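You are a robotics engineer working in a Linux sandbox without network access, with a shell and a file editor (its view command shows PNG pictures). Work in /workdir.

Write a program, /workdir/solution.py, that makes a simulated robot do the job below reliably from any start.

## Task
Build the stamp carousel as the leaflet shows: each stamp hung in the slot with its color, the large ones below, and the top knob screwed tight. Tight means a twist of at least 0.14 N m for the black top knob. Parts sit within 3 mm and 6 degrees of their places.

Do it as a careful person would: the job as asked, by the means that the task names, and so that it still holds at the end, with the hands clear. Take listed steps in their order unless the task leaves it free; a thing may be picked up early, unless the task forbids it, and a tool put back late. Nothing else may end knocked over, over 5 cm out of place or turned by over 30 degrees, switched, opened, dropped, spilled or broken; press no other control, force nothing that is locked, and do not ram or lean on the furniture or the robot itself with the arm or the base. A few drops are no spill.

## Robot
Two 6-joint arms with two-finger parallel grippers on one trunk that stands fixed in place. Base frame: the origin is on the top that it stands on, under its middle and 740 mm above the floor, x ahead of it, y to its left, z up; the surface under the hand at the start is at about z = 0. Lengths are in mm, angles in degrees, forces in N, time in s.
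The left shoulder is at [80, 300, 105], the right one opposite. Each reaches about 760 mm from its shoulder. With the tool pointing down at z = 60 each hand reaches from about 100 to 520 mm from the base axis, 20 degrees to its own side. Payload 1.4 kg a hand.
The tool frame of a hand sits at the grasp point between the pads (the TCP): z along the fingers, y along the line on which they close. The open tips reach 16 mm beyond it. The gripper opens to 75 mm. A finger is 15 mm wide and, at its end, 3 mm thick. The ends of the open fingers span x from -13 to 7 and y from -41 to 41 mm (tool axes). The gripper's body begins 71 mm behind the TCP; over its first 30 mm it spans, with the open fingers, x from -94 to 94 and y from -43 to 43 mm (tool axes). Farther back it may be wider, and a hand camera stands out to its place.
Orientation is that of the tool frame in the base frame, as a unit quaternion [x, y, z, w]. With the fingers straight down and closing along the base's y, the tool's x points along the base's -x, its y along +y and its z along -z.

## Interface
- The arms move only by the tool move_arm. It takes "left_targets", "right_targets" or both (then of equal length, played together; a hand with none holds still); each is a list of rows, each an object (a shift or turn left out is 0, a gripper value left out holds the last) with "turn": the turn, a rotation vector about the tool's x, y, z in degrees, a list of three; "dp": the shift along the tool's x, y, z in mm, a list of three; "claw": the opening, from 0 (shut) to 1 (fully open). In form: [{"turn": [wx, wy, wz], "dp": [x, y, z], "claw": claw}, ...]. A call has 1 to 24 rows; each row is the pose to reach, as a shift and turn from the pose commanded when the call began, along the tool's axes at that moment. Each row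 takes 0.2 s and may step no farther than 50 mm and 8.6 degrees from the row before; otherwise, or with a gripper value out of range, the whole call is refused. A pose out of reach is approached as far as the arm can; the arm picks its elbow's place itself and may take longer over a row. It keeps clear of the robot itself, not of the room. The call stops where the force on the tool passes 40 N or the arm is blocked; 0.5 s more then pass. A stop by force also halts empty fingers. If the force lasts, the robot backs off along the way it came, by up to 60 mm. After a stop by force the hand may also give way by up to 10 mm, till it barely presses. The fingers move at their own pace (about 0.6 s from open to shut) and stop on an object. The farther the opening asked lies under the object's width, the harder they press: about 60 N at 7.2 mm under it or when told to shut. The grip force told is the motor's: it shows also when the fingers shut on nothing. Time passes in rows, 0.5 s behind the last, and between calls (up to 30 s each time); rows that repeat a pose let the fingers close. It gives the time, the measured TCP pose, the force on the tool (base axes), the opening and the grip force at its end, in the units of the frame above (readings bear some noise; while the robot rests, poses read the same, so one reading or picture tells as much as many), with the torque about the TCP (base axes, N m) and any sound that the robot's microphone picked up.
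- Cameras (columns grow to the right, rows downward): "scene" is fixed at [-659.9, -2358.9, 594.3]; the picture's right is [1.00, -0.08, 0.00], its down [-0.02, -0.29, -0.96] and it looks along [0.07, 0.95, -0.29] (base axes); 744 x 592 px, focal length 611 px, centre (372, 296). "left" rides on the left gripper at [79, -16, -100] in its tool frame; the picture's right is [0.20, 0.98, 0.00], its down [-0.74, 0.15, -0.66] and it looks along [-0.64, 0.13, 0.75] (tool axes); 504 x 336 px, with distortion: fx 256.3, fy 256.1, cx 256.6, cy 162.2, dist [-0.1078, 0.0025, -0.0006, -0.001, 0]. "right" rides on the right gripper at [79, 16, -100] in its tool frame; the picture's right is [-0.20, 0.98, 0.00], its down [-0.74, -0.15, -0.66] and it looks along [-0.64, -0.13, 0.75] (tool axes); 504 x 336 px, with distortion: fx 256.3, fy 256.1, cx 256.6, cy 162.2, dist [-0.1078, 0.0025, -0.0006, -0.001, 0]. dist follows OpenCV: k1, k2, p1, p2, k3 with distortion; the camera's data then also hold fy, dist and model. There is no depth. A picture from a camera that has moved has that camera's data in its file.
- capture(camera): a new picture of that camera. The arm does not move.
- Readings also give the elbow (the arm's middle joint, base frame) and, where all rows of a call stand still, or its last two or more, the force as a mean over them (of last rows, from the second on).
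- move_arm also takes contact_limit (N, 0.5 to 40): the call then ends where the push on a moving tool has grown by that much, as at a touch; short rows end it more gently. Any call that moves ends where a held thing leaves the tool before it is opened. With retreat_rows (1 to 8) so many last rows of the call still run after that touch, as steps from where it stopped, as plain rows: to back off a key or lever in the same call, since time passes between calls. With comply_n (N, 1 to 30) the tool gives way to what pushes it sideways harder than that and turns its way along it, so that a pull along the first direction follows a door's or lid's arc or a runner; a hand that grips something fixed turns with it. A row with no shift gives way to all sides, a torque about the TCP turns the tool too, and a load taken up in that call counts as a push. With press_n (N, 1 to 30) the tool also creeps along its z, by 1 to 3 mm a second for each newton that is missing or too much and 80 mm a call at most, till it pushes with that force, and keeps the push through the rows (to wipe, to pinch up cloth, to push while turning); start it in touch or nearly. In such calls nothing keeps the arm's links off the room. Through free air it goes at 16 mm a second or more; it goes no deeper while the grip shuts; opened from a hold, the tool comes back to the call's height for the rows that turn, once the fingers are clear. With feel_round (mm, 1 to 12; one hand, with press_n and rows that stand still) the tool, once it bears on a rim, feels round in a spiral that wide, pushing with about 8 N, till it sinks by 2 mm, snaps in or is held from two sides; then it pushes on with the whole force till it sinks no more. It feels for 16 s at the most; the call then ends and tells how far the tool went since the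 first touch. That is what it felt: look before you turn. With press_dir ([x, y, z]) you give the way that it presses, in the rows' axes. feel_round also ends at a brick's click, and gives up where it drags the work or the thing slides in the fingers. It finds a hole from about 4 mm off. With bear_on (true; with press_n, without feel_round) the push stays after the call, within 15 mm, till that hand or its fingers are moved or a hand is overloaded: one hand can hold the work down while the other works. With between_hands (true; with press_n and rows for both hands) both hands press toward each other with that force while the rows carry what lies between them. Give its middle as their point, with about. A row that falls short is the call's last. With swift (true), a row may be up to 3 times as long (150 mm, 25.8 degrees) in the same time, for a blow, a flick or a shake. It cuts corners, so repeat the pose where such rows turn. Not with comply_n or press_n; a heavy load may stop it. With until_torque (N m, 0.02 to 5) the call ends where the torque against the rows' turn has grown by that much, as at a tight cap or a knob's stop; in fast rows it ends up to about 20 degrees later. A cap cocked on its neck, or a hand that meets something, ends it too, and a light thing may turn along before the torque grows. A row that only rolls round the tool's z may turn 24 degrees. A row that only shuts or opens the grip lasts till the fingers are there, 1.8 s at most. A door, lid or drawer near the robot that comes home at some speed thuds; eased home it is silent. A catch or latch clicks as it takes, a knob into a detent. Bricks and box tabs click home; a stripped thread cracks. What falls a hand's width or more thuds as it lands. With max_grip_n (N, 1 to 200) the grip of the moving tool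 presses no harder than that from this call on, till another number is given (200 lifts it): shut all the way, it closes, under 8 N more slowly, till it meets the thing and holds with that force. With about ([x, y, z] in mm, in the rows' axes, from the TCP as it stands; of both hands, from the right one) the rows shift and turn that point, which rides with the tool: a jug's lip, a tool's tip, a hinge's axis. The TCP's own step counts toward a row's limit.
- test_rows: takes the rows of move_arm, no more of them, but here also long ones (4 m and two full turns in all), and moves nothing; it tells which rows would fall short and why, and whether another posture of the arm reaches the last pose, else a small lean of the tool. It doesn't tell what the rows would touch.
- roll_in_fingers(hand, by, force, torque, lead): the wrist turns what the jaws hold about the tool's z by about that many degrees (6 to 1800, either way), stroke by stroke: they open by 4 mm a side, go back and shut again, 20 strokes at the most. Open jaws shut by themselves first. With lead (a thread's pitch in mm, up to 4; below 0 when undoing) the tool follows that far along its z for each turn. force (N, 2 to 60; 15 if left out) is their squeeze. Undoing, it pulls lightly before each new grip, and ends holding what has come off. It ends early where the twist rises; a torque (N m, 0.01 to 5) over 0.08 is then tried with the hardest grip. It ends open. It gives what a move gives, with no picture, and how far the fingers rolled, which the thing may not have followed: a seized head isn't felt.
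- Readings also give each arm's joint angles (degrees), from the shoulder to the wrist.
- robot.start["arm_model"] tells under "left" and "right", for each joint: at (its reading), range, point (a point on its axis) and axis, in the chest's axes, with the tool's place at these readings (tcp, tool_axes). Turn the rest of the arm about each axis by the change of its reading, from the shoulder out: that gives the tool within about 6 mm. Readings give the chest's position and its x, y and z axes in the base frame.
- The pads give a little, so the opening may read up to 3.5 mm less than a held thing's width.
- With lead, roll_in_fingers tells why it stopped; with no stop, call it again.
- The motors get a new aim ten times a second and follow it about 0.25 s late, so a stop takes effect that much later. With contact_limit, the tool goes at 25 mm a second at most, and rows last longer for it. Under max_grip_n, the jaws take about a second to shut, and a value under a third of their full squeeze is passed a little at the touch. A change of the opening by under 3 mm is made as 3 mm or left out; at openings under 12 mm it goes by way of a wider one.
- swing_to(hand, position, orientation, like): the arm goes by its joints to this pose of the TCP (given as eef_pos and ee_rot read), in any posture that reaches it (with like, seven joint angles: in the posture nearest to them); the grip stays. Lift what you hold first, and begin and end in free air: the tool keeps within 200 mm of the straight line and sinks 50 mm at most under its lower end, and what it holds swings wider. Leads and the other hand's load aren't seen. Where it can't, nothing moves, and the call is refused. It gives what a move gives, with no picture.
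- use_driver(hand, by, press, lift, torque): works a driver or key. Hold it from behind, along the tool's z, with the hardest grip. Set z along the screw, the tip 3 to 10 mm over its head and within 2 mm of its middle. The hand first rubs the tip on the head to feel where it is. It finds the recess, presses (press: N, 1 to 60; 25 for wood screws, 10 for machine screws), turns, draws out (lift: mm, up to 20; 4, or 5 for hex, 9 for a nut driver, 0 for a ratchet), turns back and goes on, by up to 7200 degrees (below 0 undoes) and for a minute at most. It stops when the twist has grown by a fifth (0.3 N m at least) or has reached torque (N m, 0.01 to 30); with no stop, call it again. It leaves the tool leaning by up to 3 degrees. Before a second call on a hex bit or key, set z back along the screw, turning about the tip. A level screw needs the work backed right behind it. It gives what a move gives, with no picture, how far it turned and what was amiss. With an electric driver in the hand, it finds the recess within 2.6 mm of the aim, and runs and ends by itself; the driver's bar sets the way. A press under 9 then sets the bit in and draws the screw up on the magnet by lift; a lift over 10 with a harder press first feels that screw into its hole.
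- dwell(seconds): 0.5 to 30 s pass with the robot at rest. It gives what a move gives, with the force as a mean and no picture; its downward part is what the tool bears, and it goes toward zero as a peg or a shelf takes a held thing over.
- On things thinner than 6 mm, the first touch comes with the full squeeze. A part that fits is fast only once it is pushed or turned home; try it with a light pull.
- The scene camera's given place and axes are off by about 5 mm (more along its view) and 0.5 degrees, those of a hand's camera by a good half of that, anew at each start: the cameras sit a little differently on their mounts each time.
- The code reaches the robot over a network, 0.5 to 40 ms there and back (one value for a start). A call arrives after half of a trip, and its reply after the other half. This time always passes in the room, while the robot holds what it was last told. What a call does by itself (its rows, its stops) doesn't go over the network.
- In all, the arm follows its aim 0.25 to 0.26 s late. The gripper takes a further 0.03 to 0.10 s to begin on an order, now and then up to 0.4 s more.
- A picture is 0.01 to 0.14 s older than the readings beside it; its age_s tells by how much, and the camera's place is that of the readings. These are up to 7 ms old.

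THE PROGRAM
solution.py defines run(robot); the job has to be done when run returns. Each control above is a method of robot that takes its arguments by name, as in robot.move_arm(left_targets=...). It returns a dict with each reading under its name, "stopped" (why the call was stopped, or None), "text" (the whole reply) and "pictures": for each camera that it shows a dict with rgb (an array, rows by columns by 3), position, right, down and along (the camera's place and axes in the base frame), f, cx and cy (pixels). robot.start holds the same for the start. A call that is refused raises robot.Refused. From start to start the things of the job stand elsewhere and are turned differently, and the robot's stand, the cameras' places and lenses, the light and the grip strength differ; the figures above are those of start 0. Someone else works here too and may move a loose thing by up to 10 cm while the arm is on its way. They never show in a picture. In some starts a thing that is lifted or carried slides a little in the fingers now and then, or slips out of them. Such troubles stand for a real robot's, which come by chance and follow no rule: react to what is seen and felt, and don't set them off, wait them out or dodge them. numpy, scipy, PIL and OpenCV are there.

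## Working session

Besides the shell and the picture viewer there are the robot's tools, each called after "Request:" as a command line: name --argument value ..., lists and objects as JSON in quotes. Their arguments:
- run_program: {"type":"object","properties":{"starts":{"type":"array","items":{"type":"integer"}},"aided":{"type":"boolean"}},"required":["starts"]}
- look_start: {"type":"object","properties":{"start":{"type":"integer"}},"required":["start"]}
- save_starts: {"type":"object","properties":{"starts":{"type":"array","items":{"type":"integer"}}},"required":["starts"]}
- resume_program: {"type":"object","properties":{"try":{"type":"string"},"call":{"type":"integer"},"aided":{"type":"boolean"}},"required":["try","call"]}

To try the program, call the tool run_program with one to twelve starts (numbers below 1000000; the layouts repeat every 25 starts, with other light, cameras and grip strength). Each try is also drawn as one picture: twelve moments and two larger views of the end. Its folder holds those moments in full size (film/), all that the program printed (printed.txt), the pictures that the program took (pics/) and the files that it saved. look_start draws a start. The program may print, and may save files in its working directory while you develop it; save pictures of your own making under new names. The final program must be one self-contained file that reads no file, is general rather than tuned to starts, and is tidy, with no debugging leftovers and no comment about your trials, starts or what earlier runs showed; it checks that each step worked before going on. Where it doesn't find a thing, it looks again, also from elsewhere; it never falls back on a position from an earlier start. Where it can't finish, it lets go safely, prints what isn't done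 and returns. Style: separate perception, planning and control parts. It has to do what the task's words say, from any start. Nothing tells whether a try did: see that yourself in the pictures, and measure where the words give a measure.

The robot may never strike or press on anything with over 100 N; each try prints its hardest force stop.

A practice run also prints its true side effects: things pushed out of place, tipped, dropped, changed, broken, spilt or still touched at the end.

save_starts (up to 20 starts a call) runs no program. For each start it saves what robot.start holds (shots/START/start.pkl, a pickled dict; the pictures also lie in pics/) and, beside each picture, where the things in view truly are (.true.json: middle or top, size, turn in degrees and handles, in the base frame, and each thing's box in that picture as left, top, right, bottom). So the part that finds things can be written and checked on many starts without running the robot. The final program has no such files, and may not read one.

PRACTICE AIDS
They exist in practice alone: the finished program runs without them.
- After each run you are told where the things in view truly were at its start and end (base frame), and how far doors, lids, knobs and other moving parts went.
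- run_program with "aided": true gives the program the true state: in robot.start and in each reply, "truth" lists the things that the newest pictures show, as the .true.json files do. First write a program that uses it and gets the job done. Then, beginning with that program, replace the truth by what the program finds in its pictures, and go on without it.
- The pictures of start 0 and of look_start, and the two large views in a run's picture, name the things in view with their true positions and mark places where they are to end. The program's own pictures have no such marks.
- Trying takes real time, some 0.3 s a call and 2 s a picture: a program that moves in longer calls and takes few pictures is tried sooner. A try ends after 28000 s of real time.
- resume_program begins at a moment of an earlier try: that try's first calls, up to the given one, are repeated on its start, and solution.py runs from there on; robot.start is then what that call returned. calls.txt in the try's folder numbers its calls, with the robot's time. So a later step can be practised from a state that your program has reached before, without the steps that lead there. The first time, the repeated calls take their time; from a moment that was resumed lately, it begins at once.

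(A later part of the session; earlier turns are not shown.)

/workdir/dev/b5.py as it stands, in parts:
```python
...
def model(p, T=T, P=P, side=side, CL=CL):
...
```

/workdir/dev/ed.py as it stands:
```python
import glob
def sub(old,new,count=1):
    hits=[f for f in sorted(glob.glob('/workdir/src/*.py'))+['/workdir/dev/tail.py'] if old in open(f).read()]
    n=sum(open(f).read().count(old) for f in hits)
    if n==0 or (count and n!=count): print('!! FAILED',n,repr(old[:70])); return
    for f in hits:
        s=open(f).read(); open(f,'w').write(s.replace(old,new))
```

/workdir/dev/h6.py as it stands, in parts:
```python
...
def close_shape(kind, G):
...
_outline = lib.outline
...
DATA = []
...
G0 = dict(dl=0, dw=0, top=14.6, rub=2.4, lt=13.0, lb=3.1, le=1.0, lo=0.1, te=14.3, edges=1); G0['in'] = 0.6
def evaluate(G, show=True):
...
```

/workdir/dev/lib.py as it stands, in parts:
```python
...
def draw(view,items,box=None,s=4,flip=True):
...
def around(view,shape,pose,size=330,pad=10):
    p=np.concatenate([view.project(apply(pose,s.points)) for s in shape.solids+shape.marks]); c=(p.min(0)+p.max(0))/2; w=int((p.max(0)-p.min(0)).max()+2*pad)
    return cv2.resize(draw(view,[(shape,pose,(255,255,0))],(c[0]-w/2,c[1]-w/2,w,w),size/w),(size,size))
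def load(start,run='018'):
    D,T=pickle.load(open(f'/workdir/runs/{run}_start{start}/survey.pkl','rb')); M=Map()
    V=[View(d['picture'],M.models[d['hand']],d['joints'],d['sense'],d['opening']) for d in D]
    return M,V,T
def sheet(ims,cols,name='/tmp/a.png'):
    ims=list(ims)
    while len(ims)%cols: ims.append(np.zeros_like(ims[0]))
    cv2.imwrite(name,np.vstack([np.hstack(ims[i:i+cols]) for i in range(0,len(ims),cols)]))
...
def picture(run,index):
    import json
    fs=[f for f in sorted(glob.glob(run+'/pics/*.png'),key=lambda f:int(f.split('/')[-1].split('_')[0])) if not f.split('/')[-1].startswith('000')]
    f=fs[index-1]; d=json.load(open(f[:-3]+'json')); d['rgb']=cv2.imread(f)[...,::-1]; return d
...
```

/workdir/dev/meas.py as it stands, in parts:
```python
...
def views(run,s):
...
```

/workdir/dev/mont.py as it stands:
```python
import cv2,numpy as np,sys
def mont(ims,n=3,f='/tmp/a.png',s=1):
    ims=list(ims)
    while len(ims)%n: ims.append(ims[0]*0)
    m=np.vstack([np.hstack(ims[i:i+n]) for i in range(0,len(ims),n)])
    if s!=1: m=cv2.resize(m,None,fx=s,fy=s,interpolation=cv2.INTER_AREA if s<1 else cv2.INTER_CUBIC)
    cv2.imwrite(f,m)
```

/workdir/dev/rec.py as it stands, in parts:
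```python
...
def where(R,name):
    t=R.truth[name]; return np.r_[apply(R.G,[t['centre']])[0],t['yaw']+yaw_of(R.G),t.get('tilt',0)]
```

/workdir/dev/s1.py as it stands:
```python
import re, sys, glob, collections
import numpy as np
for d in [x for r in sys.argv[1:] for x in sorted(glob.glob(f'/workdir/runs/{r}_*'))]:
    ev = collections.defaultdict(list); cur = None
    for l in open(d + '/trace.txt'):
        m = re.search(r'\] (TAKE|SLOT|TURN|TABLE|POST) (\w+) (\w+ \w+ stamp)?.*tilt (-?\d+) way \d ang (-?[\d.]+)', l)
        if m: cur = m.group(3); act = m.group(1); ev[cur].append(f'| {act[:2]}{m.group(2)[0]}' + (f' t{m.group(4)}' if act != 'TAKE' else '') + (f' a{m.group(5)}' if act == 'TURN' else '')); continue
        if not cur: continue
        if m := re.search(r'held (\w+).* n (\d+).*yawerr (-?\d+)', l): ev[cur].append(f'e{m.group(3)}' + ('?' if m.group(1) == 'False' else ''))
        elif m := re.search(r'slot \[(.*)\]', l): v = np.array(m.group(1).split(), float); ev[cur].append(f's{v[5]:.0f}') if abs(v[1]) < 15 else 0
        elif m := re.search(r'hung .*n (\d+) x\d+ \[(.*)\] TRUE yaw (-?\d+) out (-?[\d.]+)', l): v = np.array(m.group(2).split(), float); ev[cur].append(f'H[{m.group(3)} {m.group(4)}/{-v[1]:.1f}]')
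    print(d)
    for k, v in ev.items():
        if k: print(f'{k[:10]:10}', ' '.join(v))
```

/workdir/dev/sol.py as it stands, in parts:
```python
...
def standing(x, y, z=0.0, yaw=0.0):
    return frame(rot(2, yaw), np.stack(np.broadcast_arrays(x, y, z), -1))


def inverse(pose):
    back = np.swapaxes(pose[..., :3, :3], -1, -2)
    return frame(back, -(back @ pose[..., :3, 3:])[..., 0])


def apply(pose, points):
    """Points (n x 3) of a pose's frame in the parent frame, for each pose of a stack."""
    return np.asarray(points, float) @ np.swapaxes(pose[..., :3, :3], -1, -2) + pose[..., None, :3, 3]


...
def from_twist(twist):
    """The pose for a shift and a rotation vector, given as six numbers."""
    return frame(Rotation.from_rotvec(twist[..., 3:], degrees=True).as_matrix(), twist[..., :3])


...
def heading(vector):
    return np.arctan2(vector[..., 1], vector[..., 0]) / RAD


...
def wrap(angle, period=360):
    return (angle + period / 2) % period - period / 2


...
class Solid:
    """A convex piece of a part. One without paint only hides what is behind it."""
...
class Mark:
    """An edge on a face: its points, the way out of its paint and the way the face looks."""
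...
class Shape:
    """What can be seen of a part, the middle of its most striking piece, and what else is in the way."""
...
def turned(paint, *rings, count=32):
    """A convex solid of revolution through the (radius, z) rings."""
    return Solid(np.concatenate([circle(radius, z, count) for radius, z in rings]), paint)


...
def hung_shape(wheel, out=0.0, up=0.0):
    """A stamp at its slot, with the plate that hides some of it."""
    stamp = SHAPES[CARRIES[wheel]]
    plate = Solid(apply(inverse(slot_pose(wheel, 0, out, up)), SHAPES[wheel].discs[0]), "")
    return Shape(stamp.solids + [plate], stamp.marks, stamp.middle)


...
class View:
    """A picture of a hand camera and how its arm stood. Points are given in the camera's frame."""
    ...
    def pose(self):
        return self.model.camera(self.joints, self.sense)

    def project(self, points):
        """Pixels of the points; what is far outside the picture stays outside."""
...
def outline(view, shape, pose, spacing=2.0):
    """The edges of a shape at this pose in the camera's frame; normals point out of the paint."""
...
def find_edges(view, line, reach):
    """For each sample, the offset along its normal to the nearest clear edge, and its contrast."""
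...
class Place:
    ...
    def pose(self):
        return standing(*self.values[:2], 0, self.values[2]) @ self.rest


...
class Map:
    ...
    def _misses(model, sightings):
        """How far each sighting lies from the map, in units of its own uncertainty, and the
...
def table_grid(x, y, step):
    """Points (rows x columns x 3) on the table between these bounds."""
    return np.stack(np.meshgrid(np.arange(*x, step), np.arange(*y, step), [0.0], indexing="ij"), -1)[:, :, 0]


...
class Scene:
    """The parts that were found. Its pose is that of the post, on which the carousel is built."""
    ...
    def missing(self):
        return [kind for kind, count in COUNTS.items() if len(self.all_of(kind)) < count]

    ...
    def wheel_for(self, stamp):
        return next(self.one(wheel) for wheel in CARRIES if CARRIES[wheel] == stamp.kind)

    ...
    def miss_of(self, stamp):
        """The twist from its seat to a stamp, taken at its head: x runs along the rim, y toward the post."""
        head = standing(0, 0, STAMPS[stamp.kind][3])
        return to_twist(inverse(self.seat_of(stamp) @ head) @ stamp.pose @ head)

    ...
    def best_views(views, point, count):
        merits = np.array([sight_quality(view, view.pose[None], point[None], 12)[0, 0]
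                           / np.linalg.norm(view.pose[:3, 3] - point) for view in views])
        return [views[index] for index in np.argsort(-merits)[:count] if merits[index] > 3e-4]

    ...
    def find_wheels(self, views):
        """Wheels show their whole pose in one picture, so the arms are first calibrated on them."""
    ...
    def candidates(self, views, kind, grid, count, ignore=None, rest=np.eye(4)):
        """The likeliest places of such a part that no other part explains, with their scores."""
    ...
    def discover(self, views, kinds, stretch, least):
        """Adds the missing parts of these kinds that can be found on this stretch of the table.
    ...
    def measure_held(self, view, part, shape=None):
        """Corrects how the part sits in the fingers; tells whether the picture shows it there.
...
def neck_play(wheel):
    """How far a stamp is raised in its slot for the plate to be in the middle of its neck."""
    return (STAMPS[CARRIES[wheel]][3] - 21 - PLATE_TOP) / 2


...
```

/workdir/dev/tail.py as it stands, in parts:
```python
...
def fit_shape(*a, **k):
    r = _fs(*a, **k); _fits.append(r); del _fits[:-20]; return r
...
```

```bash
cd /workdir; cut -c1-700 runs/033_start203/trace.txt; cat runs/033_start203/printed.txt; ls runs/033_start203
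```

```text
[88 p30 174s] round 32 ['left', 'right'] [('large wheel', array([435.4, 368.8])), ('small wheel', array([418. , -33.2])), ('foot', array([340. , 132.1]))]
[88 p30 174s]   discover 32 0.7 ['large stamp', 'small stamp'] [array([120., 468.]), array([143., 214.]), array([113., -47.])]
[88 p30 174s]   close look [120.  468.1  30. ]
[93 p31 197s]   close look [120.  468.1  30. ]
[96 p32 203s]   discover 34 0.7 ['large stamp', 'small stamp'] [array([292., 557.]), array([113., -48.]), array([144., 213.])]
[96 p32 203s]   close look [292.  557.1  30. ]
[99 p33 211s]   close look [292.  557.1  30. ]
[102 p34 214s]   discover 36 0.7 ['large stamp', 'small stamp'] [array([113., -48.]), array([144., 215.]), array([577.,   7.])]
[102 p34 214s]   close look [113. -48.  30.]
[106 p35 227s]   close look [113. -48.  30.]
[113 p36 242s]   discover 38 0.7 ['large stamp'] [array([144., 213.]), array([580.,  12.]), array([571., 279.])]
[113 p36 242s]   close look [144.  213.2  30. ]
[116 p37 249s]   close look [144.  213.2  30. ]
[119 p38 252s]   discover 40 0.7 [] []
[119 p38 252s]   discover 40 0.58 [] []
[119 p38 252s] SURVEY large wheel[435. 368.]7/0.0 small wheel[418. -34.]21/0.0 foot[341. 131.]-2/0.0 knob[ 158. -158.]-0/0.0 collar[242. 206.]-2/0.0 small black stamp[ 245. -128.]39/2.7 long sleeve[469. 137.]-1/0.0 short sleeve[225.   5.]-4/0.0 small blue stamp[ 414. -187.]9/1.3 large yellow stamp[305.  18.]-93/1.5 large green stamp[171. 148.]2/1.9 small red stamp[154.  19.]-153/0.7 large blue stamp[218. 433.]63/1.1 large teal stamp[219.  75.]-81/0.6 small orange stamp[ 313. -171.]159/0.7 large orange stamp[194. 324.]102/0.6 small yellow stamp[461. 225.]-157/1.1 large purple stamp[120. 467.]-75/0.7 large pink stamp[291. 556.]101/2.6 small green stamp[112. -47.]-29/1.5 large red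 stamp[144. 21
calls 119 pics 38 clock 252 real 110 cpu 42
calls.txt
film
film.png
pics
printed.txt
solution.py
trace.txt
views.pkl
```

```bash
cd /workdir/dev; cat >> lib.py <<'E'
def views_of(run, models):
    f = open(run + '/views.pkl', 'rb'); out = []
    while True:
        try: index, hand, joints, sense, opening, truth = pickle.load(f)
        except EOFError: return out
        if index: pic = picture(run, index)
        else:
            import json; pic = json.load(open(f'{run}/pics/000_{hand}.json')); pic['rgb'] = cv2.imread(f'{run}/pics/000_{hand}.png')[..., ::-1]
        v = View(pic, models[hand], joints, sense, opening); v.truth, v.index = truth, index; out.append(v)
E
cat > v1.py <<'E'
from lib import *
run = '/workdir/runs/' + sys.argv[1]
S = Scene(); V = views_of(run, S.map.models); T = V[-1].truth
S.find_wheels(V[:2]); n = int(sys.argv[2]); k = 2
while k < n:
    j = k
    while j < n and V[j].model is V[k].model and j - k < 6: j += 1
    S.find_wheels(V[k:j]); S.discover(V[:j], ['foot'], (-700, 1100), 0.66); k = j
def report():
    for h, m in S.map.models.items():
        own = [s for s in S.map.sightings if s.model is m]; miss = np.linalg.norm(Map._misses(m, own)[0], axis=1)
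        print(h, len(own), 'miss med', np.median(miss).round(1), np.percentile(miss, 90).round(1), m.errors[:12], m.errors[24:])
report()
st = S.pose[1, 3] + np.array([-450, 560]); grid = table_grid(S.TABLE, st, 3)
for kind in STAMPS:
    found = S.candidates(V[:n], kind, grid, 28)
    print(kind, [(round(s, 2), p.pose[:2, 3].round().tolist()) for s, p, _ in sorted(found, key=lambda f: -f[0])[:17]])
S.discover(V[:n], [k for k in SHAPES if k not in WHEELS and k != 'foot'], st, 0.7); report(); print(S.missing())
for kind in STAMPS:
    found = S.candidates(V[:n], kind, grid, 12)
    print(kind, [(round(s, 2), p.pose[:2, 3].round().tolist()) for s, p, _ in sorted(found, key=lambda f: -f[0])[:7]])
ims = []
for s, p, kind in sorted(S.candidates(V[:n], 'large stamp', grid, 12), key=lambda f: -f[0])[:4]:
    for v in S.best_views(V[:n], p.pose[:3, 3] + 50 * UP, 3): ims.append(around(v, SHAPES[kind], inverse(v.pose) @ p.pose, 240))
sheet(ims, 6)
E
python3 v1.py 033_start203 32 | sed 's/np.float64//g'
```

```text
left 14 miss med 1.8 4.9 [-10.76   1.9   -0.81   0.06  -0.33  -0.    -1.38  -0.06   0.07  -5.37   0.34  -5.11] [-2.4   4.21  1.38 -0.4   0.38  0.37]
right 14 miss med 1.3 2.3 [10.76 -1.9  -0.16  0.21 -1.8  -0.   -0.6   1.    1.16  1.66  1.48  2.06] [ 1.39 -1.64 -0.81 -0.7   0.29  0.19]
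large stamp [((0.82), [305.0, 18.0]), ((0.77), [170.0, 149.0]), ((0.76), [216.0, 435.0]), ((0.72), [219.0, 75.0]), ((0.7), [121.0, 467.0]), ((0.69), [192.0, 325.0]), ((0.66), [143.0, 214.0]), ((0.62), [291.0, 557.0]), ((0.54), [587.0, 146.0]), ((0.51), [575.0, 8.0]), ((0.46), [445.0, -318.0]), ((0.45), [572.0, -14.0]), ((0.44), [312.0, -173.0]), ((0.42), [459.0, 223.0]), ((0.4), [150.0, 16.0]), ((0.39), [573.0, 276.0]), ((0.37), [412.0, -188.0])]
small stamp [((0.85), [245.0, -128.0]), ((0.83), [414.0, -186.0]), ((0.75), [154.0, 20.0]), ((0.72), [314.0, -171.0]), ((0.7), [462.0, 226.0]), ((0.65), [113.0, -47.0]), ((0.57), [562.0, 0.0]), ((0.54), [291.0, 558.0]), ((0.49), [172.0, 149.0]), ((0.49), [564.0, -10.0]), ((0.47), [581.0, 277.0]), ((0.45), [266.0, -322.0]), ((0.44), [214.0, 435.0]), ((0.44), [97.0, 281.0]), ((0.44), [192.0, 323.0]), ((0.43), [145.0, 217.0]), ((0.42), [31.0, 26.0])]
left 76 miss med 1.7 4.8 [-10.91   1.83   4.03   0.11  -0.39  -0.    -1.34  -0.08   1.06  -6.22   0.52  -5.03] [-2.21  4.36  2.11 -0.41  0.32  0.3 ]
right 89 miss med 1.0 2.2 [10.88 -1.81 -2.63  0.05 -1.51 -0.   -0.67  0.69  0.62  2.14  1.48  1.94] [ 0.84 -1.09 -0.82 -0.67  0.29  0.23]
['large stamp', 'small stamp']
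large stamp [((0.72), [193.0, 325.0]), ((0.68), [121.0, 467.0]), ((0.64), [144.0, 214.0]), ((0.62), [291.0, 557.0]), ((0.51), [578.0, 7.0]), ((0.4), [573.0, 278.0]), ((0.38), [551.0, 147.0])]
small stamp [((0.71), [462.0, 225.0]), ((0.66), [113.0, -48.0]), ((0.5), [192.0, 323.0]), ((0.49), [583.0, 276.0]), ((0.46), [294.0, 556.0]), ((0.44), [145.0, 217.0]), ((0.44), [30.0, 26.0])]
```

View /tmp/a.png

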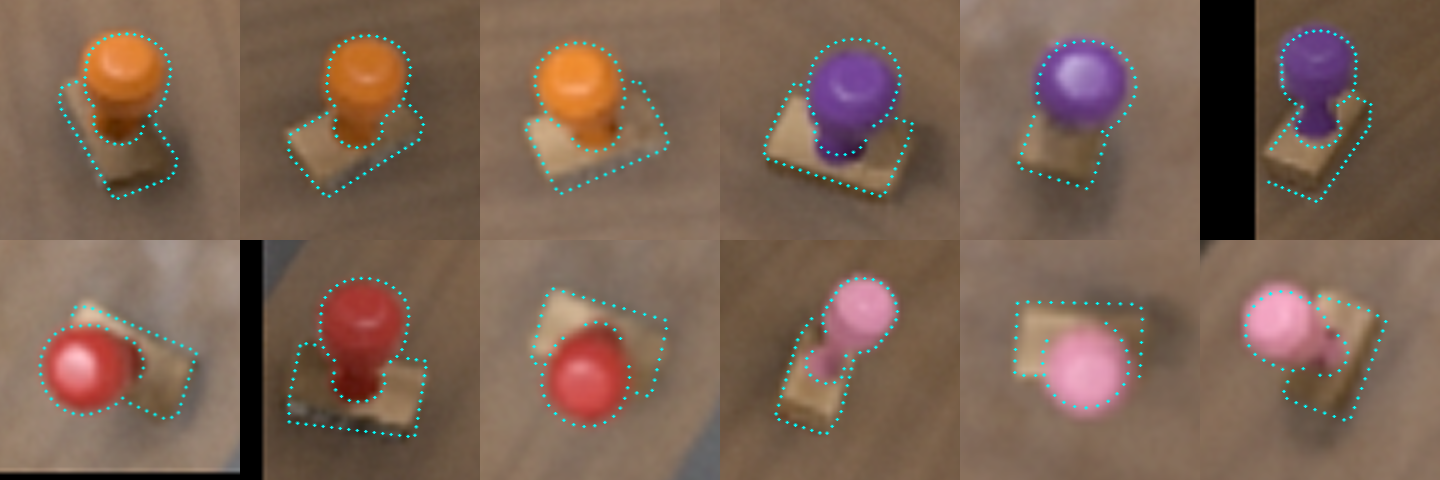

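```bash
cd /workdir/dev; rm UNTIL; python3 - <<'E'
from ed import sub
sub("fit.samples > 40 and (part.color or part.kind not in STAMPS):", "fit.samples > 40 and (part.color or part.dots or part.kind not in PALETTES):")
E
python3 s1.py 032 | cut -c1-250; grep -n -A22 "SLOT.*small black" ../runs/032_start206/trace.txt | cut -c1-190
```

```text
/workdir/runs/032_start202
small red  | TAl e-0 | TAl t41 e-0 | TAr e1 | SLr t25 e-0 e-1 s-0 H[-1 -0.1/-0.5] | TUr t33 a-90 H[-1 -0.7/-0.6] e-0 s-9 H[0 -0.3/-0.8]
large gree | TAl e0 | SLl t25 e1 e-0 s-0 H[-1 0.1/-0.3]
large teal | TAl e-1 | SLl t25 e-1 e0 s2 H[1 0.5/-1.1] | TUr t25 a-60 H[1 0.2/-0.1] e-1 s-2 H[-1 0.6/-0.2]
large pink | TAl e2 | SLl t30 e1 e2 s-3 H[-1 -0.3/-1.5]
large yell | TAr e1 | SLr t30 e-0 e-0 s1 H[0 0.5/0.3]
large oran | TAr e-1 | SLr t12 e0 e1 s-2 H[-1 0.4/-0.8] | TUr t25 a-105 H[-1 -0.3/-0.1] e1 s-3 H[-2 -0.4/-0.5]
large red  | TAr e-0 | SLr t25 e-0 e0 s-2 H[1 1.0/-0.8]
large blue | TAl e-0 | SLl t25 e-1 e-0 s0 | TUr t25 a0.0 H[0 1.5/0.5] | TUr t25 a-75 H[0 1.5/0.3] e-1 s-3 H[1 0.0/-0.5]
large purp | TAl e1 | SLl t26 e-3 e-2 s1 H[3 0.1/-0.3]
small gree | TAr e-0 | SLr t27 | SLr t27 e1 e1? s1 H[3 -0.4/0.4] | TUr t25 a45 H[3 -0.4/-0.3] e-3 s2 H[2 -1.2/-0.3]
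small blue | TAr e-5 | SLr t25 e-45 e-45 s-0 H[-15 319.6/-0.6] | TUr t40 a-75 H[9 320.6/-0.3] e155 s-1 H[24 319.8/-0.3]
small oran | TAr e-2 | SLr t32 e-3 e-3 s-0 H[2 -0.6/-0.2]
small blac | TAr e-3 | SLr t40 e-1 e-3 s-1 H[2 -0.5/-0.8]
small yell | TAr e0 | SLr t48 e-4 e-5 s-0 H[4 72.4/-0.1]
/workdir/runs/032_start203
/workdir/runs/032_start206
small yell | TAr | TAr | TAr t11 | TAr | SLr t25 s-2
large oran | TAr e-1 | SLr t25 e-1 e-2 s-1 H[1 2.3/-0.0]
large teal | TAl e-1 | SLl t33 e-3 e-0 s0 H[-3 -0.6/-1.6]
large purp | TAl e-1 | SLl t25 e-1 e-1 s0 H[0 -0.1/0.3]
large pink | TAl e-2 | SLl t12 e-1 e-1 s-1 H[-2 -0.3/-0.2] | TUr t25 a60 H[-2 -0.3/-0.1] e1 s0 H[-3 -0.4/-0.1]
large yell | TAl e-2 | SLl t25 e-2 e-2 s-0 H[0 0.2/-0.3]
large red  | TAr e-2 | SLr t25 e-3 e1 s5 H[-1 -0.2/-0.7]
large gree | TAl e5 | SLl t30 e2 e-2 s-2 H[1 1.2/-1.8] | TUr t25 a75 H[1 1.2/0.2] e-1 s2 H[-2 -0.4/-0.7]
large blue | TAl e-2 | SLl t12 e-0 e0 s-0 H[-2 -0.1/-0.0]
small oran | TAr e-3 | SLr t32 e-1 e-1 s-0 H[-1 -0.5/-0.3] | TUl t33 a-60 H[-1 -0.5/-0.2] e-2 s-1 H[0 -1.3/-0.1]
small blue | TAr e-1 | SLr t25 e-2 e-1 s1 H[0 -0.7/-1.7]
small blac | TAl e0 | SLl t41 e-3 e-7 s-4 H[6 -1.2/-0.5] | TUl t33 a0.0 H[6 -1.2/0.3]
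small gree | TAr | TAr | TAr | TAr | TAr e-1 | TAr t-30 e-1 | TAr e-1 | SLr t34 e-2 e-3 s-0 H[0 0.2/-0.3]
small red  | TAr e-3 | TAr t53 e-5 | TAr e-5 | SLr t25 e-4 e-4 s-1 H[1 -0.3/-0.4]
/workdir/runs/032_start207
large teal | TAl e-0 | TAl t25 e2 | TAl e-1 | SLl t25 e-1 e-1 s-0 H[1 -0.3/-0.1]
large gree | TAl e0 | SLl t25 e-0 e-0 s-0 H[0 0.5/-1.6] | TUl t25 a120 H[0 -0.4/-0.4] e1 s3 H[2 -0.8/-0.3]
large purp | TAl e1 | SLl t33 e1 e-1 s0 H[2 -0.3/-1.6]
large pink | TAl e-3 | SLl t11 e1 e1 s0 H[0 -0.6/0.4] | TUl t25 a-15 H[0 -0.6/-0.0] e0 s-0 H[0 0.1/-0.5]
large yell | TAl e-1 | SLl t25 e0 e0 s-0 H[0 -0.3/-0.5] | TUl t25 a75 H[0 -0.1/-0.3] e0 s3 H[3 -0.4/-0.8]
large blue | TAl e1 | SLl t12 e2 e2 s1 H[1 0.3/-0.5]
large red  | TAl e-0 | SLl t22 e-1 e-1 s-1 H[1 6.0/5.0]
large oran | TAl e2 | SLl t-0 e-0 e-0 s1 H[0 0.0/-0.3]
small blac | TAl e2 | SLl t25 e0 e1 s1 H[0 -0.3/0.2] | TUl t25 a75 H[0 -1.2/0.2] e5 s-1 H[-4 -0.1/0.2]
small red  | TAl e-0 | SLl t25 e1 e1 s-0 H[-3 -0.5/0.3]
small blue | TAl e-2 | SLl t24 e-1 e-0 s0 H[2 -0.3/-0.5] | TUl t40 a60 H[2 -0.3/-0.2] e-2 s3 H[5 -0.7/-0.4]
small oran | TAl e-0 | SLl t33 e-1 e-1 s0 H[1 -0.4/-0.2]
small yell | TAl e1 | SLl t34 e-108 e-109 s0 H[-11 115.5/0.5]
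small gree | TAl e1 | SLl t34 e1 e-1 s-2 H[2 0.1/-1.1]
297:[589 p142 1134s] SLOT left small black stamp cost 2.0 tilt 41 way 0 ang 0.0 
298-[592 p143 1143s]   held True sup 0.81 n 135 x6 [ 0.3  0.6  0.7  2.3  1.9 -3.8] label 4.2 yawerr -3 lean 3/1
299-[592 p143 1143s]   wheel True sup 0.98 n 137 x1 [ -0.9  -0.6 157.9] yaw 39.5 lean 0.4
300-[592 p143 1143s]   slot [ -0.  -39.    6.8   2.2   1.5  -3.7]
301-[594 p144 1147s]   held True sup 0.71 n 72 x6 [-5.2  3.3 -0.6  2.6  3.7 -3.6] label 4.3 yawerr -7 lean 5/3
302-[594 p144 1147s]   wheel True sup 0.92 n 159 x1 [ -0.5  -0.1 158. ] yaw 39.6 lean 0.5
303-[594 p144 1147s]   slot [-2.6  1.5  7.   2.5  3.8 -3.7]
304-[595 p144 1151s]   release at [ 39.1  29.6 122.7]
305-[598 p145 1154s]   wheel True sup 0.96 n 168 x1 [ -0.8  -0.3 158.1] yaw 39.1 lean 0.5
306-[598 p145 1154s]   hung 1.18 sup 0.75 n 105 x1 [-0.8  0.5  0.1  0.1  2.2  5.9] TRUE yaw 6 out -1.2
307-[598 p145 1154s] TURN left small black stamp cost 1.3 tilt 33 way 0 ang 0.0 
308-[601 p146 1160s]   wheel True sup 0.87 n 127 x1 [  0.3  -0.4 158.4] yaw 39.2 lean 0.5
309-[601 p146 1160s]   hung 0.19 sup 0.81 n 72 x1 [-0.2 -0.3 -0.1  0.3  0.2 -0. ] TRUE yaw 6 out -1.2
310-[601 p146 1160s] TURN left small orange stamp cost 3.4 tilt 33 way 0 ang -60 
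311-[604 p147 1165s]   wheel True sup 0.88 n 154 x1 [  0.8   0.3 158.3] yaw 39.3 lean 0.5
312-[604 p147 1165s]   hung 0.01 sup 0.77 n 69 x1 [-0.7  0.2  0.2 -0.1 -0.   0. ] TRUE yaw -1 out -0.5
313-[606 p147 1170s]   width 17.8
314-[609 p148 1179s]   held True sup 0.61 n 44 x1 [-0.4  0.2 -0.4  0.  -0.   0. ] label 5.6 yawerr -2 lean 1/1
315-[609 p148 1179s]   wheel True sup 0.91 n 174 x1 [  0.7  -0.3 158.4] yaw -19.3 lean 0.2
316-[609 p148 1179s]   slot [-2.  -0.1  3.9  0.2 -0.5 -1.2]
317-[610 p148 1182s]   release at [ 38.9  32.9 123.7]
318-[613 p149 1184s]   wheel True sup 0.96 n 160 x1 [  0.8   0.2 158.1] yaw -19.2 lean 0.6
319-[613 p149 1184s]   hung 0.01 sup 0.78 n 72 x1 [-0.3  0.1  0.2 -0.8 -0.   0. ] TRUE yaw 0 out -1.3
```

```bash
cd /workdir/dev; cat > h7.py <<'E'
from h6 import *
import h6
def show(G, idx, size=240):
    ims = []
    for i in idx:
        r, v, offset, yaw, o, tilt = DATA[i]; S, p = r['S'], r['part']; p.place.offset = offset.copy(); w = S.wheel_for(p)
        base = hung_shape(w.kind, SLOT_MOUTH, neck_play(w.kind)); c = close_shape(p.kind, G); shape = Shape(c.solids + base.solids[-1:], c.marks, c.middle)
        S.measure_held(v, p, shape); pose = inverse(v.model.mount) @ p.place.offset
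        px = v.project(apply(pose, c.solids[1].points)); cc = (px.min(0) + px.max(0)) / 2; w_ = int((px.max(0) - px.min(0)).max() + 14)
        ims.append(cv2.resize(draw(v, [(shape, pose, (255, 255, 0))], (cc[0] - w_ / 2, cc[1] - w_ / 2, w_, w_), size / w_), (size, size)))
    sheet(ims, 6)
if __name__ == '__main__':
    a = evaluate(None); b = evaluate(G0, 0)
    small = np.flatnonzero(b[:, 0] == 0)
    for i in small: print(i, DATA[i][0]['run'][-12:], DATA[i][0]['part'], f'old {a[i,1]:.1f} new {b[i,1]:.1f} sup {b[i,2]:.2f} eye {b[i,3]:.0f}')
    show(G0, small[np.argsort(-abs(b[small, 1]))][:18])
E
time python3 h7.py
```

```text
L 53 yaw mean 0.03 rms 1.09 max 3.3 sup 0.80 min 0.59 out -1.1 sd 0.97 lean sd 0.9 |S 27 yaw mean -0.75 rms 3.07 max 14.7 sup 0.82 min 0.60 out 0.1 sd 0.65 lean sd 0.8 |
L 53 yaw mean -0.04 rms 1.27 max 2.9 sup 0.72 min 0.58 out -1.0 sd 0.80 lean sd 0.9 |S 27 yaw mean -0.26 rms 4.78 max 21.8 sup 0.69 min 0.55 out 0.3 sd 0.76 lean sd 1.2 |
8 s/026_start1 small red stamp old 0.3 new -3.1 sup 0.69 eye -44
9 s/026_start1 small green stamp old 1.2 new 1.4 sup 0.66 eye -15
10 s/026_start1 small yellow stamp old 1.4 new 1.5 sup 0.62 eye 153
11 s/026_start1 small black stamp old -0.3 new 1.1 sup 0.71 eye -42
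12 s/026_start1 small orange stamp old -3.1 new -2.5 sup 0.78 eye -97
13 s/026_start1 small blue stamp old -14.7 new -21.8 sup 0.55 eye 167
35 /026_start22 small red stamp old 0.8 new 1.5 sup 0.74 eye 51
36 /026_start22 small black stamp old -0.6 new 4.0 sup 0.71 eye -146
37 /026_start22 small red stamp old 0.5 new 2.5 sup 0.69 eye 47
38 /026_start22 small green stamp old 1.2 new 1.8 sup 0.63 eye 159
39 /026_start22 small orange stamp old -0.2 new 3.9 sup 0.64 eye -121
40 /029_start11 small orange stamp old 0.2 new 0.8 sup 0.65 eye 175
41 /029_start11 small black stamp old -1.4 new 3.9 sup 0.65 eye -151
50 032_start202 small red stamp old 0.5 new 1.5 sup 0.69 eye -17
51 032_start202 small green stamp old 1.6 new 2.7 sup 0.78 eye 48
52 032_start202 small orange stamp old -2.3 new -2.2 sup 0.60 eye 6
53 032_start202 small black stamp old -0.6 new -2.7 sup 0.75 eye -146
62 032_start206 small orange stamp old 0.3 new 1.5 sup 0.67 eye 8
63 032_start206 small blue stamp old -0.5 new 0.8 sup 0.87 eye -118
64 032_start206 small black stamp old -1.7 new -1.6 sup 0.81 eye -20
65 032_start206 small red stamp old -2.3 new -2.6 sup 0.63 eye 6
66 032_start206 small green stamp old -0.4 new 0.1 sup 0.62 eye 12
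75 032_start207 small black stamp old 0.0 new 0.1 sup 0.79 eye 138
76 032_start207 small red stamp old 1.0 new 1.1 sup 0.77 eye 45
77 032_start207 small blue stamp old -1.4 new -2.7 sup 0.67 eye -168
78 032_start207 small orange stamp old -0.7 new -1.8 sup 0.65 eye 24
79 032_start207 small green stamp old 0.7 new 4.0 sup 0.64 eye -129
real	0m26.978s
user	0m26.497s
sys	0m0.329s
```

View /tmp/a.png

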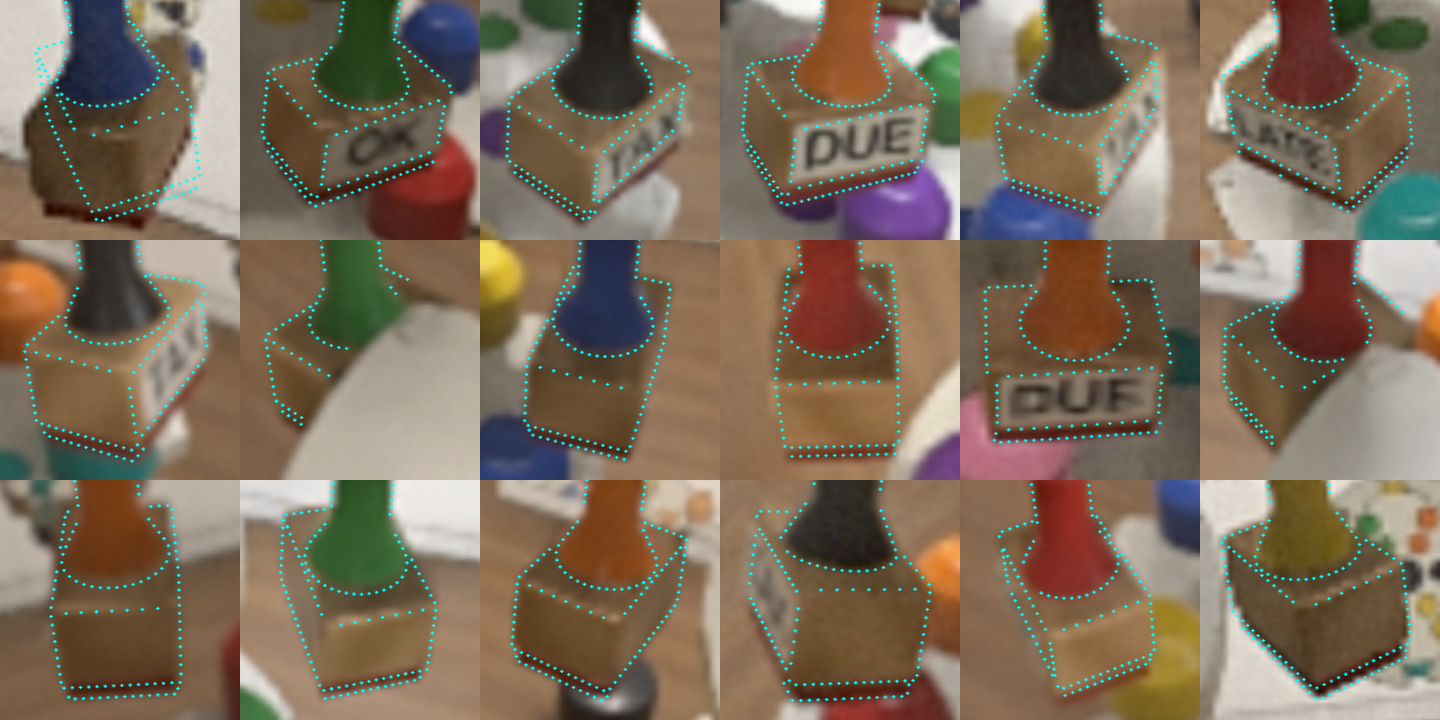

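```bash
cd /workdir/dev; python3 -c "
import json,glob
T={}
for f in glob.glob('/workdir/shots/[3-9]/pics/*.true.json'):
  for t in json.load(open(f))['things']: T.setdefault(t['name'],[]).append(t)
for n in ('large red stamp','small red stamp','small stamp wheel','large stamp wheel'): print(T[n][0], {str(t.get('size')) for t in T[n]})
"
cat > h8.py <<'E'
from h6 import *
ims = []
pick = [i for i, d in enumerate(DATA)]
def sharp(v): return cv2.Laplacian(v.rgb[100:240, 180:330].mean(2).astype(np.float32), cv2.CV_32F).std()
for big in ('large', 'small'):
    c = [(abs(heading(inverse(inverse(d[1].model.mount) @ d[2])[:3, 3]) + 90), i) for i, d in enumerate(DATA) if d[0]['part'].kind.startswith(big)]
    for _, i in sorted(c)[:3]:
        r, v, offset = DATA[i][:3]; p = r['part']; p.place.offset = offset.copy(); r['S'].measure_held(v, p); pose = inverse(v.model.mount) @ p.place.offset
        px = v.project(apply(pose, p.shape.points)); cc = (px.min(0) + px.max(0)) / 2; w_ = int((px.max(0) - px.min(0)).max() + 14)
        ims.append(cv2.resize(draw(v, [], (cc[0] - w_ / 2, cc[1] - w_ / 2, w_, w_), 480 / w_), (480, 480)))
sheet(ims, 3)
E
python3 h8.py
```

```text
{'name': 'large red stamp', 'centre': [135.0, 217.0, 32.0], 'size': [38.0, 23.0, 64.0], 'yaw': 7.0, 'tilt': 0, 'foot_top_z': [0.0, 64.0], 'box': [394, 151, 403, 172]} {'[38.0, 23.0, 64.0]'}
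{'name': 'small red stamp', 'centre': [150.0, 23.0, 29.0], 'size': [25.0, 19.0, 58.0], 'yaw': -152.0, 'tilt': 0, 'foot_top_z': [0.0, 58.0], 'box': [439, 166, 446, 185]} {'[25.0, 19.0, 58.0]'}
{'name': 'small stamp wheel', 'centre': [415.0, -24.0, 15.0], 'size': [139.0, 140.0, 30.0], 'yaw': 82.0, 'tilt': 0, 'foot_top_z': [0.0, 30.0], 'box': [522, 167, 535, 180]} {'[139.0, 140.0, 30.0]'}
{'name': 'large stamp wheel', 'centre': [424.0, 380.0, 15.0], 'size': [175.0, 175.0, 30.0], 'yaw': -82.0, 'tilt': 0, 'foot_top_z': [0.0, 30.0], 'box': [411, 137, 459, 153]} {'[175.0, 175.0, 30.0]'}
```

View /tmp/a.png

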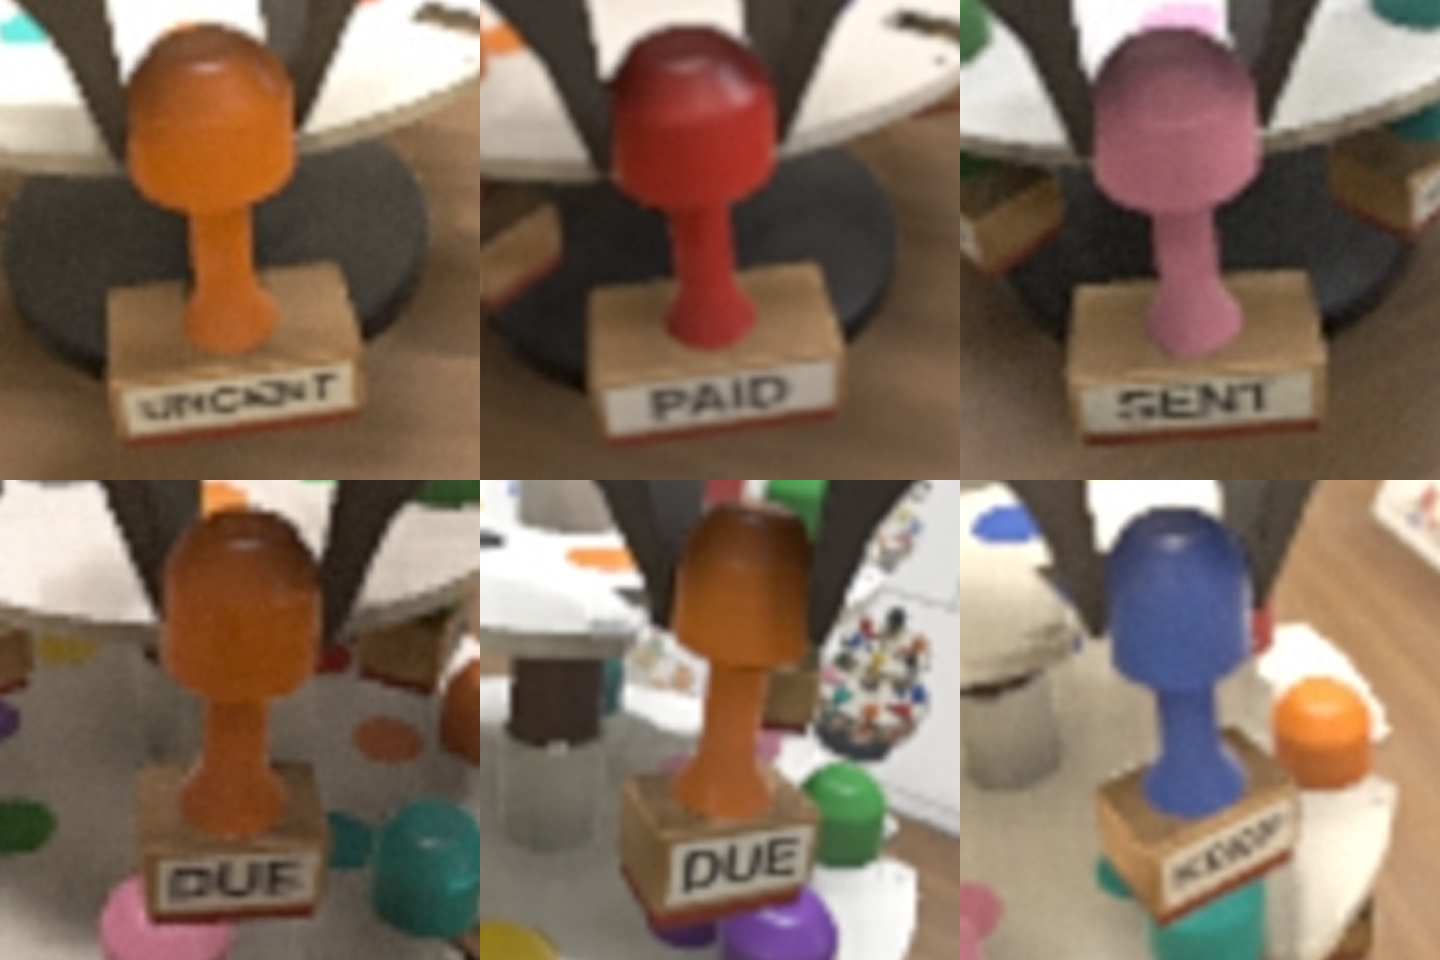

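```bash
cd /workdir/dev; cat > h9.py <<'E'
from h6 import *
import h6
def shape_of(G):
    g = type('g', (), G); hl, hw = g.hl, g.hw
    solids = [Solid(box((-hl + g.inx, hl - g.inx), (-hw + g.iny, hw - g.iny), (0, g.rub)), "rubber"), Solid(box((-hl, hl), (-hw, hw), (g.rub, g.top)), "wood"),
              turned("handle", (g.flare, g.top), (g.neck, g.ft)), turned("handle", (g.neck, g.ft), (g.neck, g.hb)),
              turned("handle", (g.hr, g.hb), (g.hr, g.H - g.sh), (g.r2 * g.hr, g.H - 1.7), (g.r3 * g.hr, g.H))]
    x, z = np.linspace(-1, 1, int(G0hl[0])) * (G0hl[0] - 3), np.linspace(5.5, 11, 5)
    def mark(xs, ys, zs, out, facing, paint):
        p = box(xs, ys, zs); return Mark(p, np.tile(out, (len(p), 1)).astype(float), np.tile(facing, (len(p), 1)).astype(float), paint)
    f = [0, -1, 0]; yl = [-hw]
    marks = [mark(x, yl, [g.lt], UP, f, 'label'), mark(x, yl, [g.lb], -UP, f, 'label'), mark([hl - g.le], yl, z, [1, 0, 0], f, 'label'), mark([g.le - hl], yl, z, [-1, 0, 0], f, 'label')]
    return Shape(solids, marks, g.hb + 8)
G0hl = [19]
START = {'large stamp': dict(hl=19, hw=10.2, inx=.8, iny=.8, rub=2.6, top=15.3, flare=7.5, neck=4.2, ft=21.5, hb=45, hr=11.5, H=64, sh=5.6, r2=.78, r3=.65, lt=13.3, lb=3.3, le=1.5),
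         'small stamp': dict(hl=12.5, hw=8, inx=.8, iny=.8, rub=2.6, top=15.3, flare=7.5, neck=4.2, ft=21.5, hb=39, hr=9.5, H=58, sh=5.6, r2=.78, r3=.65, lt=13.3, lb=3.3, le=1.5)}
FREE = 'hl hw inx iny rub top flare neck ft hb hr sh lt lb le'.split()
def full(G, w): c = shape_of(G); return Shape(c.solids + hung_shape(w.kind, SLOT_MOUTH, neck_play(w.kind)).solids[-1:], c.marks, c.middle)
def bundle(kind, G, rounds=4):
    G0hl[0] = START[kind]['hl']; data = [d for d in DATA if d[0]['part'].kind == kind]; poses = {}
    for it in range(rounds):
        N, b, sups, errs = np.zeros((len(FREE),) * 2), np.zeros(len(FREE)), [], []
        for i, (r, v, offset, yaw, o, tilt) in enumerate(data):
            S, p = r['S'], r['part']; w = S.wheel_for(p); sh = full(G, w); back = inverse(v.model.mount)
            if i not in poses: p.place.offset = offset.copy(); p.label = 50; S.measure_held(v, p, hung_shape(w.kind, SLOT_MOUTH, neck_play(w.kind))); poses[i] = back @ p.place.offset @ standing(0, 0, -0.5)
            fit = fit_shape(v, sh, poses[i], (3, 3, 3, 3, 3, 5), (2, 1.5, 1.5)); pose = poses[i] = fit.pose
            p.place.offset = inverse(back) @ pose; e = wrap(S.miss_of(p)[5] - yaw)
            if abs(e) > 8: continue
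            errs.append(e); sups.append(fit.support)
            line = lib.outline(v, sh, pose); off, con = find_edges(v, line, 1.5)
            Jp = np.sum((v.project(apply(pose @ from_twist(0.01 * np.eye(6)), line.points)) - line.pixels) * line.normals, 2).T / 0.01
            Js = []
            for k in FREE:
                l2 = h6._outline(v, full({**G, k: G[k] + 0.1}, w), pose, 0.7)
                d = l2.pixels[None] - line.pixels[:, None]
                dist = np.linalg.norm(d, axis=2) + 50 * (l2.paints[None] != line.paints[:, None]) + 50 * (line.normals @ l2.normals.T < 0.97)
                j = dist.argmin(1); x = np.sum(d[np.arange(len(j)), j] * line.normals, 1) / 0.1
                Js.append(np.where((dist.min(1) < 2.5) & (abs(x) > 0.25), x, 0))
            Js = np.array(Js).T; wt = con ** 2 / (con ** 2 + 64) / (1 + (off / 0.6) ** 2) ** 2
            A = Jp.T @ (Jp * wt[:, None]) + 1e-3 * np.eye(6); B = Jp.T @ (Js * wt[:, None])
            N += Js.T @ (Js * wt[:, None]) - B.T @ np.linalg.solve(A, B); b += Js.T @ (wt * off) - B.T @ np.linalg.solve(A, Jp.T @ (wt * off))
        prior = np.array([300 if k in ('hl', 'hr') else 2 for k in FREE]); cur = np.array([G[k] - START[kind][k] for k in FREE])
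        step = np.linalg.solve(N + np.diag(prior), b - prior * cur)
        G = {**G, **{k: G[k] + 1.3 * s for k, s in zip(FREE, step)}}
        print(kind, len(errs), f'sup {np.mean(sups):.3f} yaw {np.mean(errs):.2f} sd {np.std(errs):.2f}', {k: round(float(G[k]), 2) for k in FREE}, flush=True)
    return G
if __name__ == '__main__':
    kind = sys.argv[1] + ' stamp'; pickle.dump(bundle(kind, START[kind], 6), open(f'/tmp/G_{sys.argv[1]}.pkl', 'wb'))
E
(python3 h9.py large > /tmp/l.txt &  python3 h9.py small > /tmp/s.txt; wait); cat /tmp/l.txt /tmp/s.txt | sed "s/'//g"
```

```text
large stamp 53 sup 0.771 yaw 0.05 sd 1.25 {hl: 19.02, hw: 10.3, inx: 0.57, iny: 0.65, rub: 2.71, top: 15.4, flare: 7.52, neck: 4.27, ft: 21.42, hb: 44.83, hr: 11.5, sh: 5.55, lt: 13.16, lb: 3.65, le: 1.57}
large stamp 53 sup 0.815 yaw 0.17 sd 1.19 {hl: 19.02, hw: 10.35, inx: 0.46, iny: 0.65, rub: 2.91, top: 15.5, flare: 7.53, neck: 4.29, ft: 21.45, hb: 44.78, hr: 11.49, sh: 5.24, lt: 13.17, lb: 3.87, le: 1.62}
large stamp 53 sup 0.830 yaw 0.19 sd 1.04 {hl: 19.02, hw: 10.4, inx: 0.4, iny: 0.69, rub: 3.02, top: 15.55, flare: 7.53, neck: 4.3, ft: 21.48, hb: 44.75, hr: 11.49, sh: 5.13, lt: 13.2, lb: 3.99, le: 1.64}
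large stamp 53 sup 0.835 yaw 0.11 sd 0.83 {hl: 19.02, hw: 10.43, inx: 0.37, iny: 0.72, rub: 3.06, top: 15.56, flare: 7.53, neck: 4.31, ft: 21.52, hb: 44.73, hr: 11.49, sh: 5.11, lt: 13.24, lb: 4.05, le: 1.66}
large stamp 53 sup 0.838 yaw 0.12 sd 0.82 {hl: 19.02, hw: 10.46, inx: 0.35, iny: 0.74, rub: 3.07, top: 15.56, flare: 7.54, neck: 4.31, ft: 21.58, hb: 44.71, hr: 11.49, sh: 5.12, lt: 13.25, lb: 4.08, le: 1.67}
large stamp 53 sup 0.834 yaw 0.11 sd 0.84 {hl: 19.02, hw: 10.48, inx: 0.34, iny: 0.76, rub: 3.08, top: 15.56, flare: 7.54, neck: 4.31, ft: 21.67, hb: 44.71, hr: 11.49, sh: 5.14, lt: 13.27, lb: 4.11, le: 1.67}
small stamp 26 sup 0.743 yaw -0.33 sd 1.61 {hl: 12.48, hw: 8.1, inx: 0.58, iny: 0.67, rub: 2.82, top: 15.45, flare: 7.51, neck: 4.3, ft: 21.29, hb: 38.85, hr: 9.5, sh: 5.58, lt: 13.26, lb: 3.55, le: 1.56}
small stamp 26 sup 0.816 yaw 0.03 sd 1.48 {hl: 12.46, hw: 8.19, inx: 0.48, iny: 0.58, rub: 3.0, top: 15.54, flare: 7.52, neck: 4.33, ft: 21.25, hb: 38.8, hr: 9.5, sh: 5.4, lt: 13.29, lb: 3.78, le: 1.62}
small stamp 26 sup 0.844 yaw 0.17 sd 1.38 {hl: 12.46, hw: 8.24, inx: 0.44, iny: 0.59, rub: 3.09, top: 15.57, flare: 7.52, neck: 4.34, ft: 21.27, hb: 38.77, hr: 9.5, sh: 5.39, lt: 13.33, lb: 3.87, le: 1.69}
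small stamp 26 sup 0.847 yaw 0.16 sd 1.28 {hl: 12.47, hw: 8.29, inx: 0.43, iny: 0.63, rub: 3.12, top: 15.58, flare: 7.53, neck: 4.35, ft: 21.37, hb: 38.76, hr: 9.5, sh: 5.53, lt: 13.39, lb: 3.92, le: 1.72}
small stamp 26 sup 0.851 yaw 0.09 sd 1.22 {hl: 12.47, hw: 8.32, inx: 0.4, iny: 0.64, rub: 3.11, top: 15.56, flare: 7.53, neck: 4.36, ft: 21.39, hb: 38.74, hr: 9.5, sh: 5.55, lt: 13.4, lb: 3.93, le: 1.73}
small stamp 26 sup 0.850 yaw 0.06 sd 1.15 {hl: 12.47, hw: 8.34, inx: 0.38, iny: 0.65, rub: 3.09, top: 15.54, flare: 7.53, neck: 4.36, ft: 21.5, hb: 38.73, hr: 9.5, sh: 5.52, lt: 13.41, lb: 3.94, le: 1.74}
```

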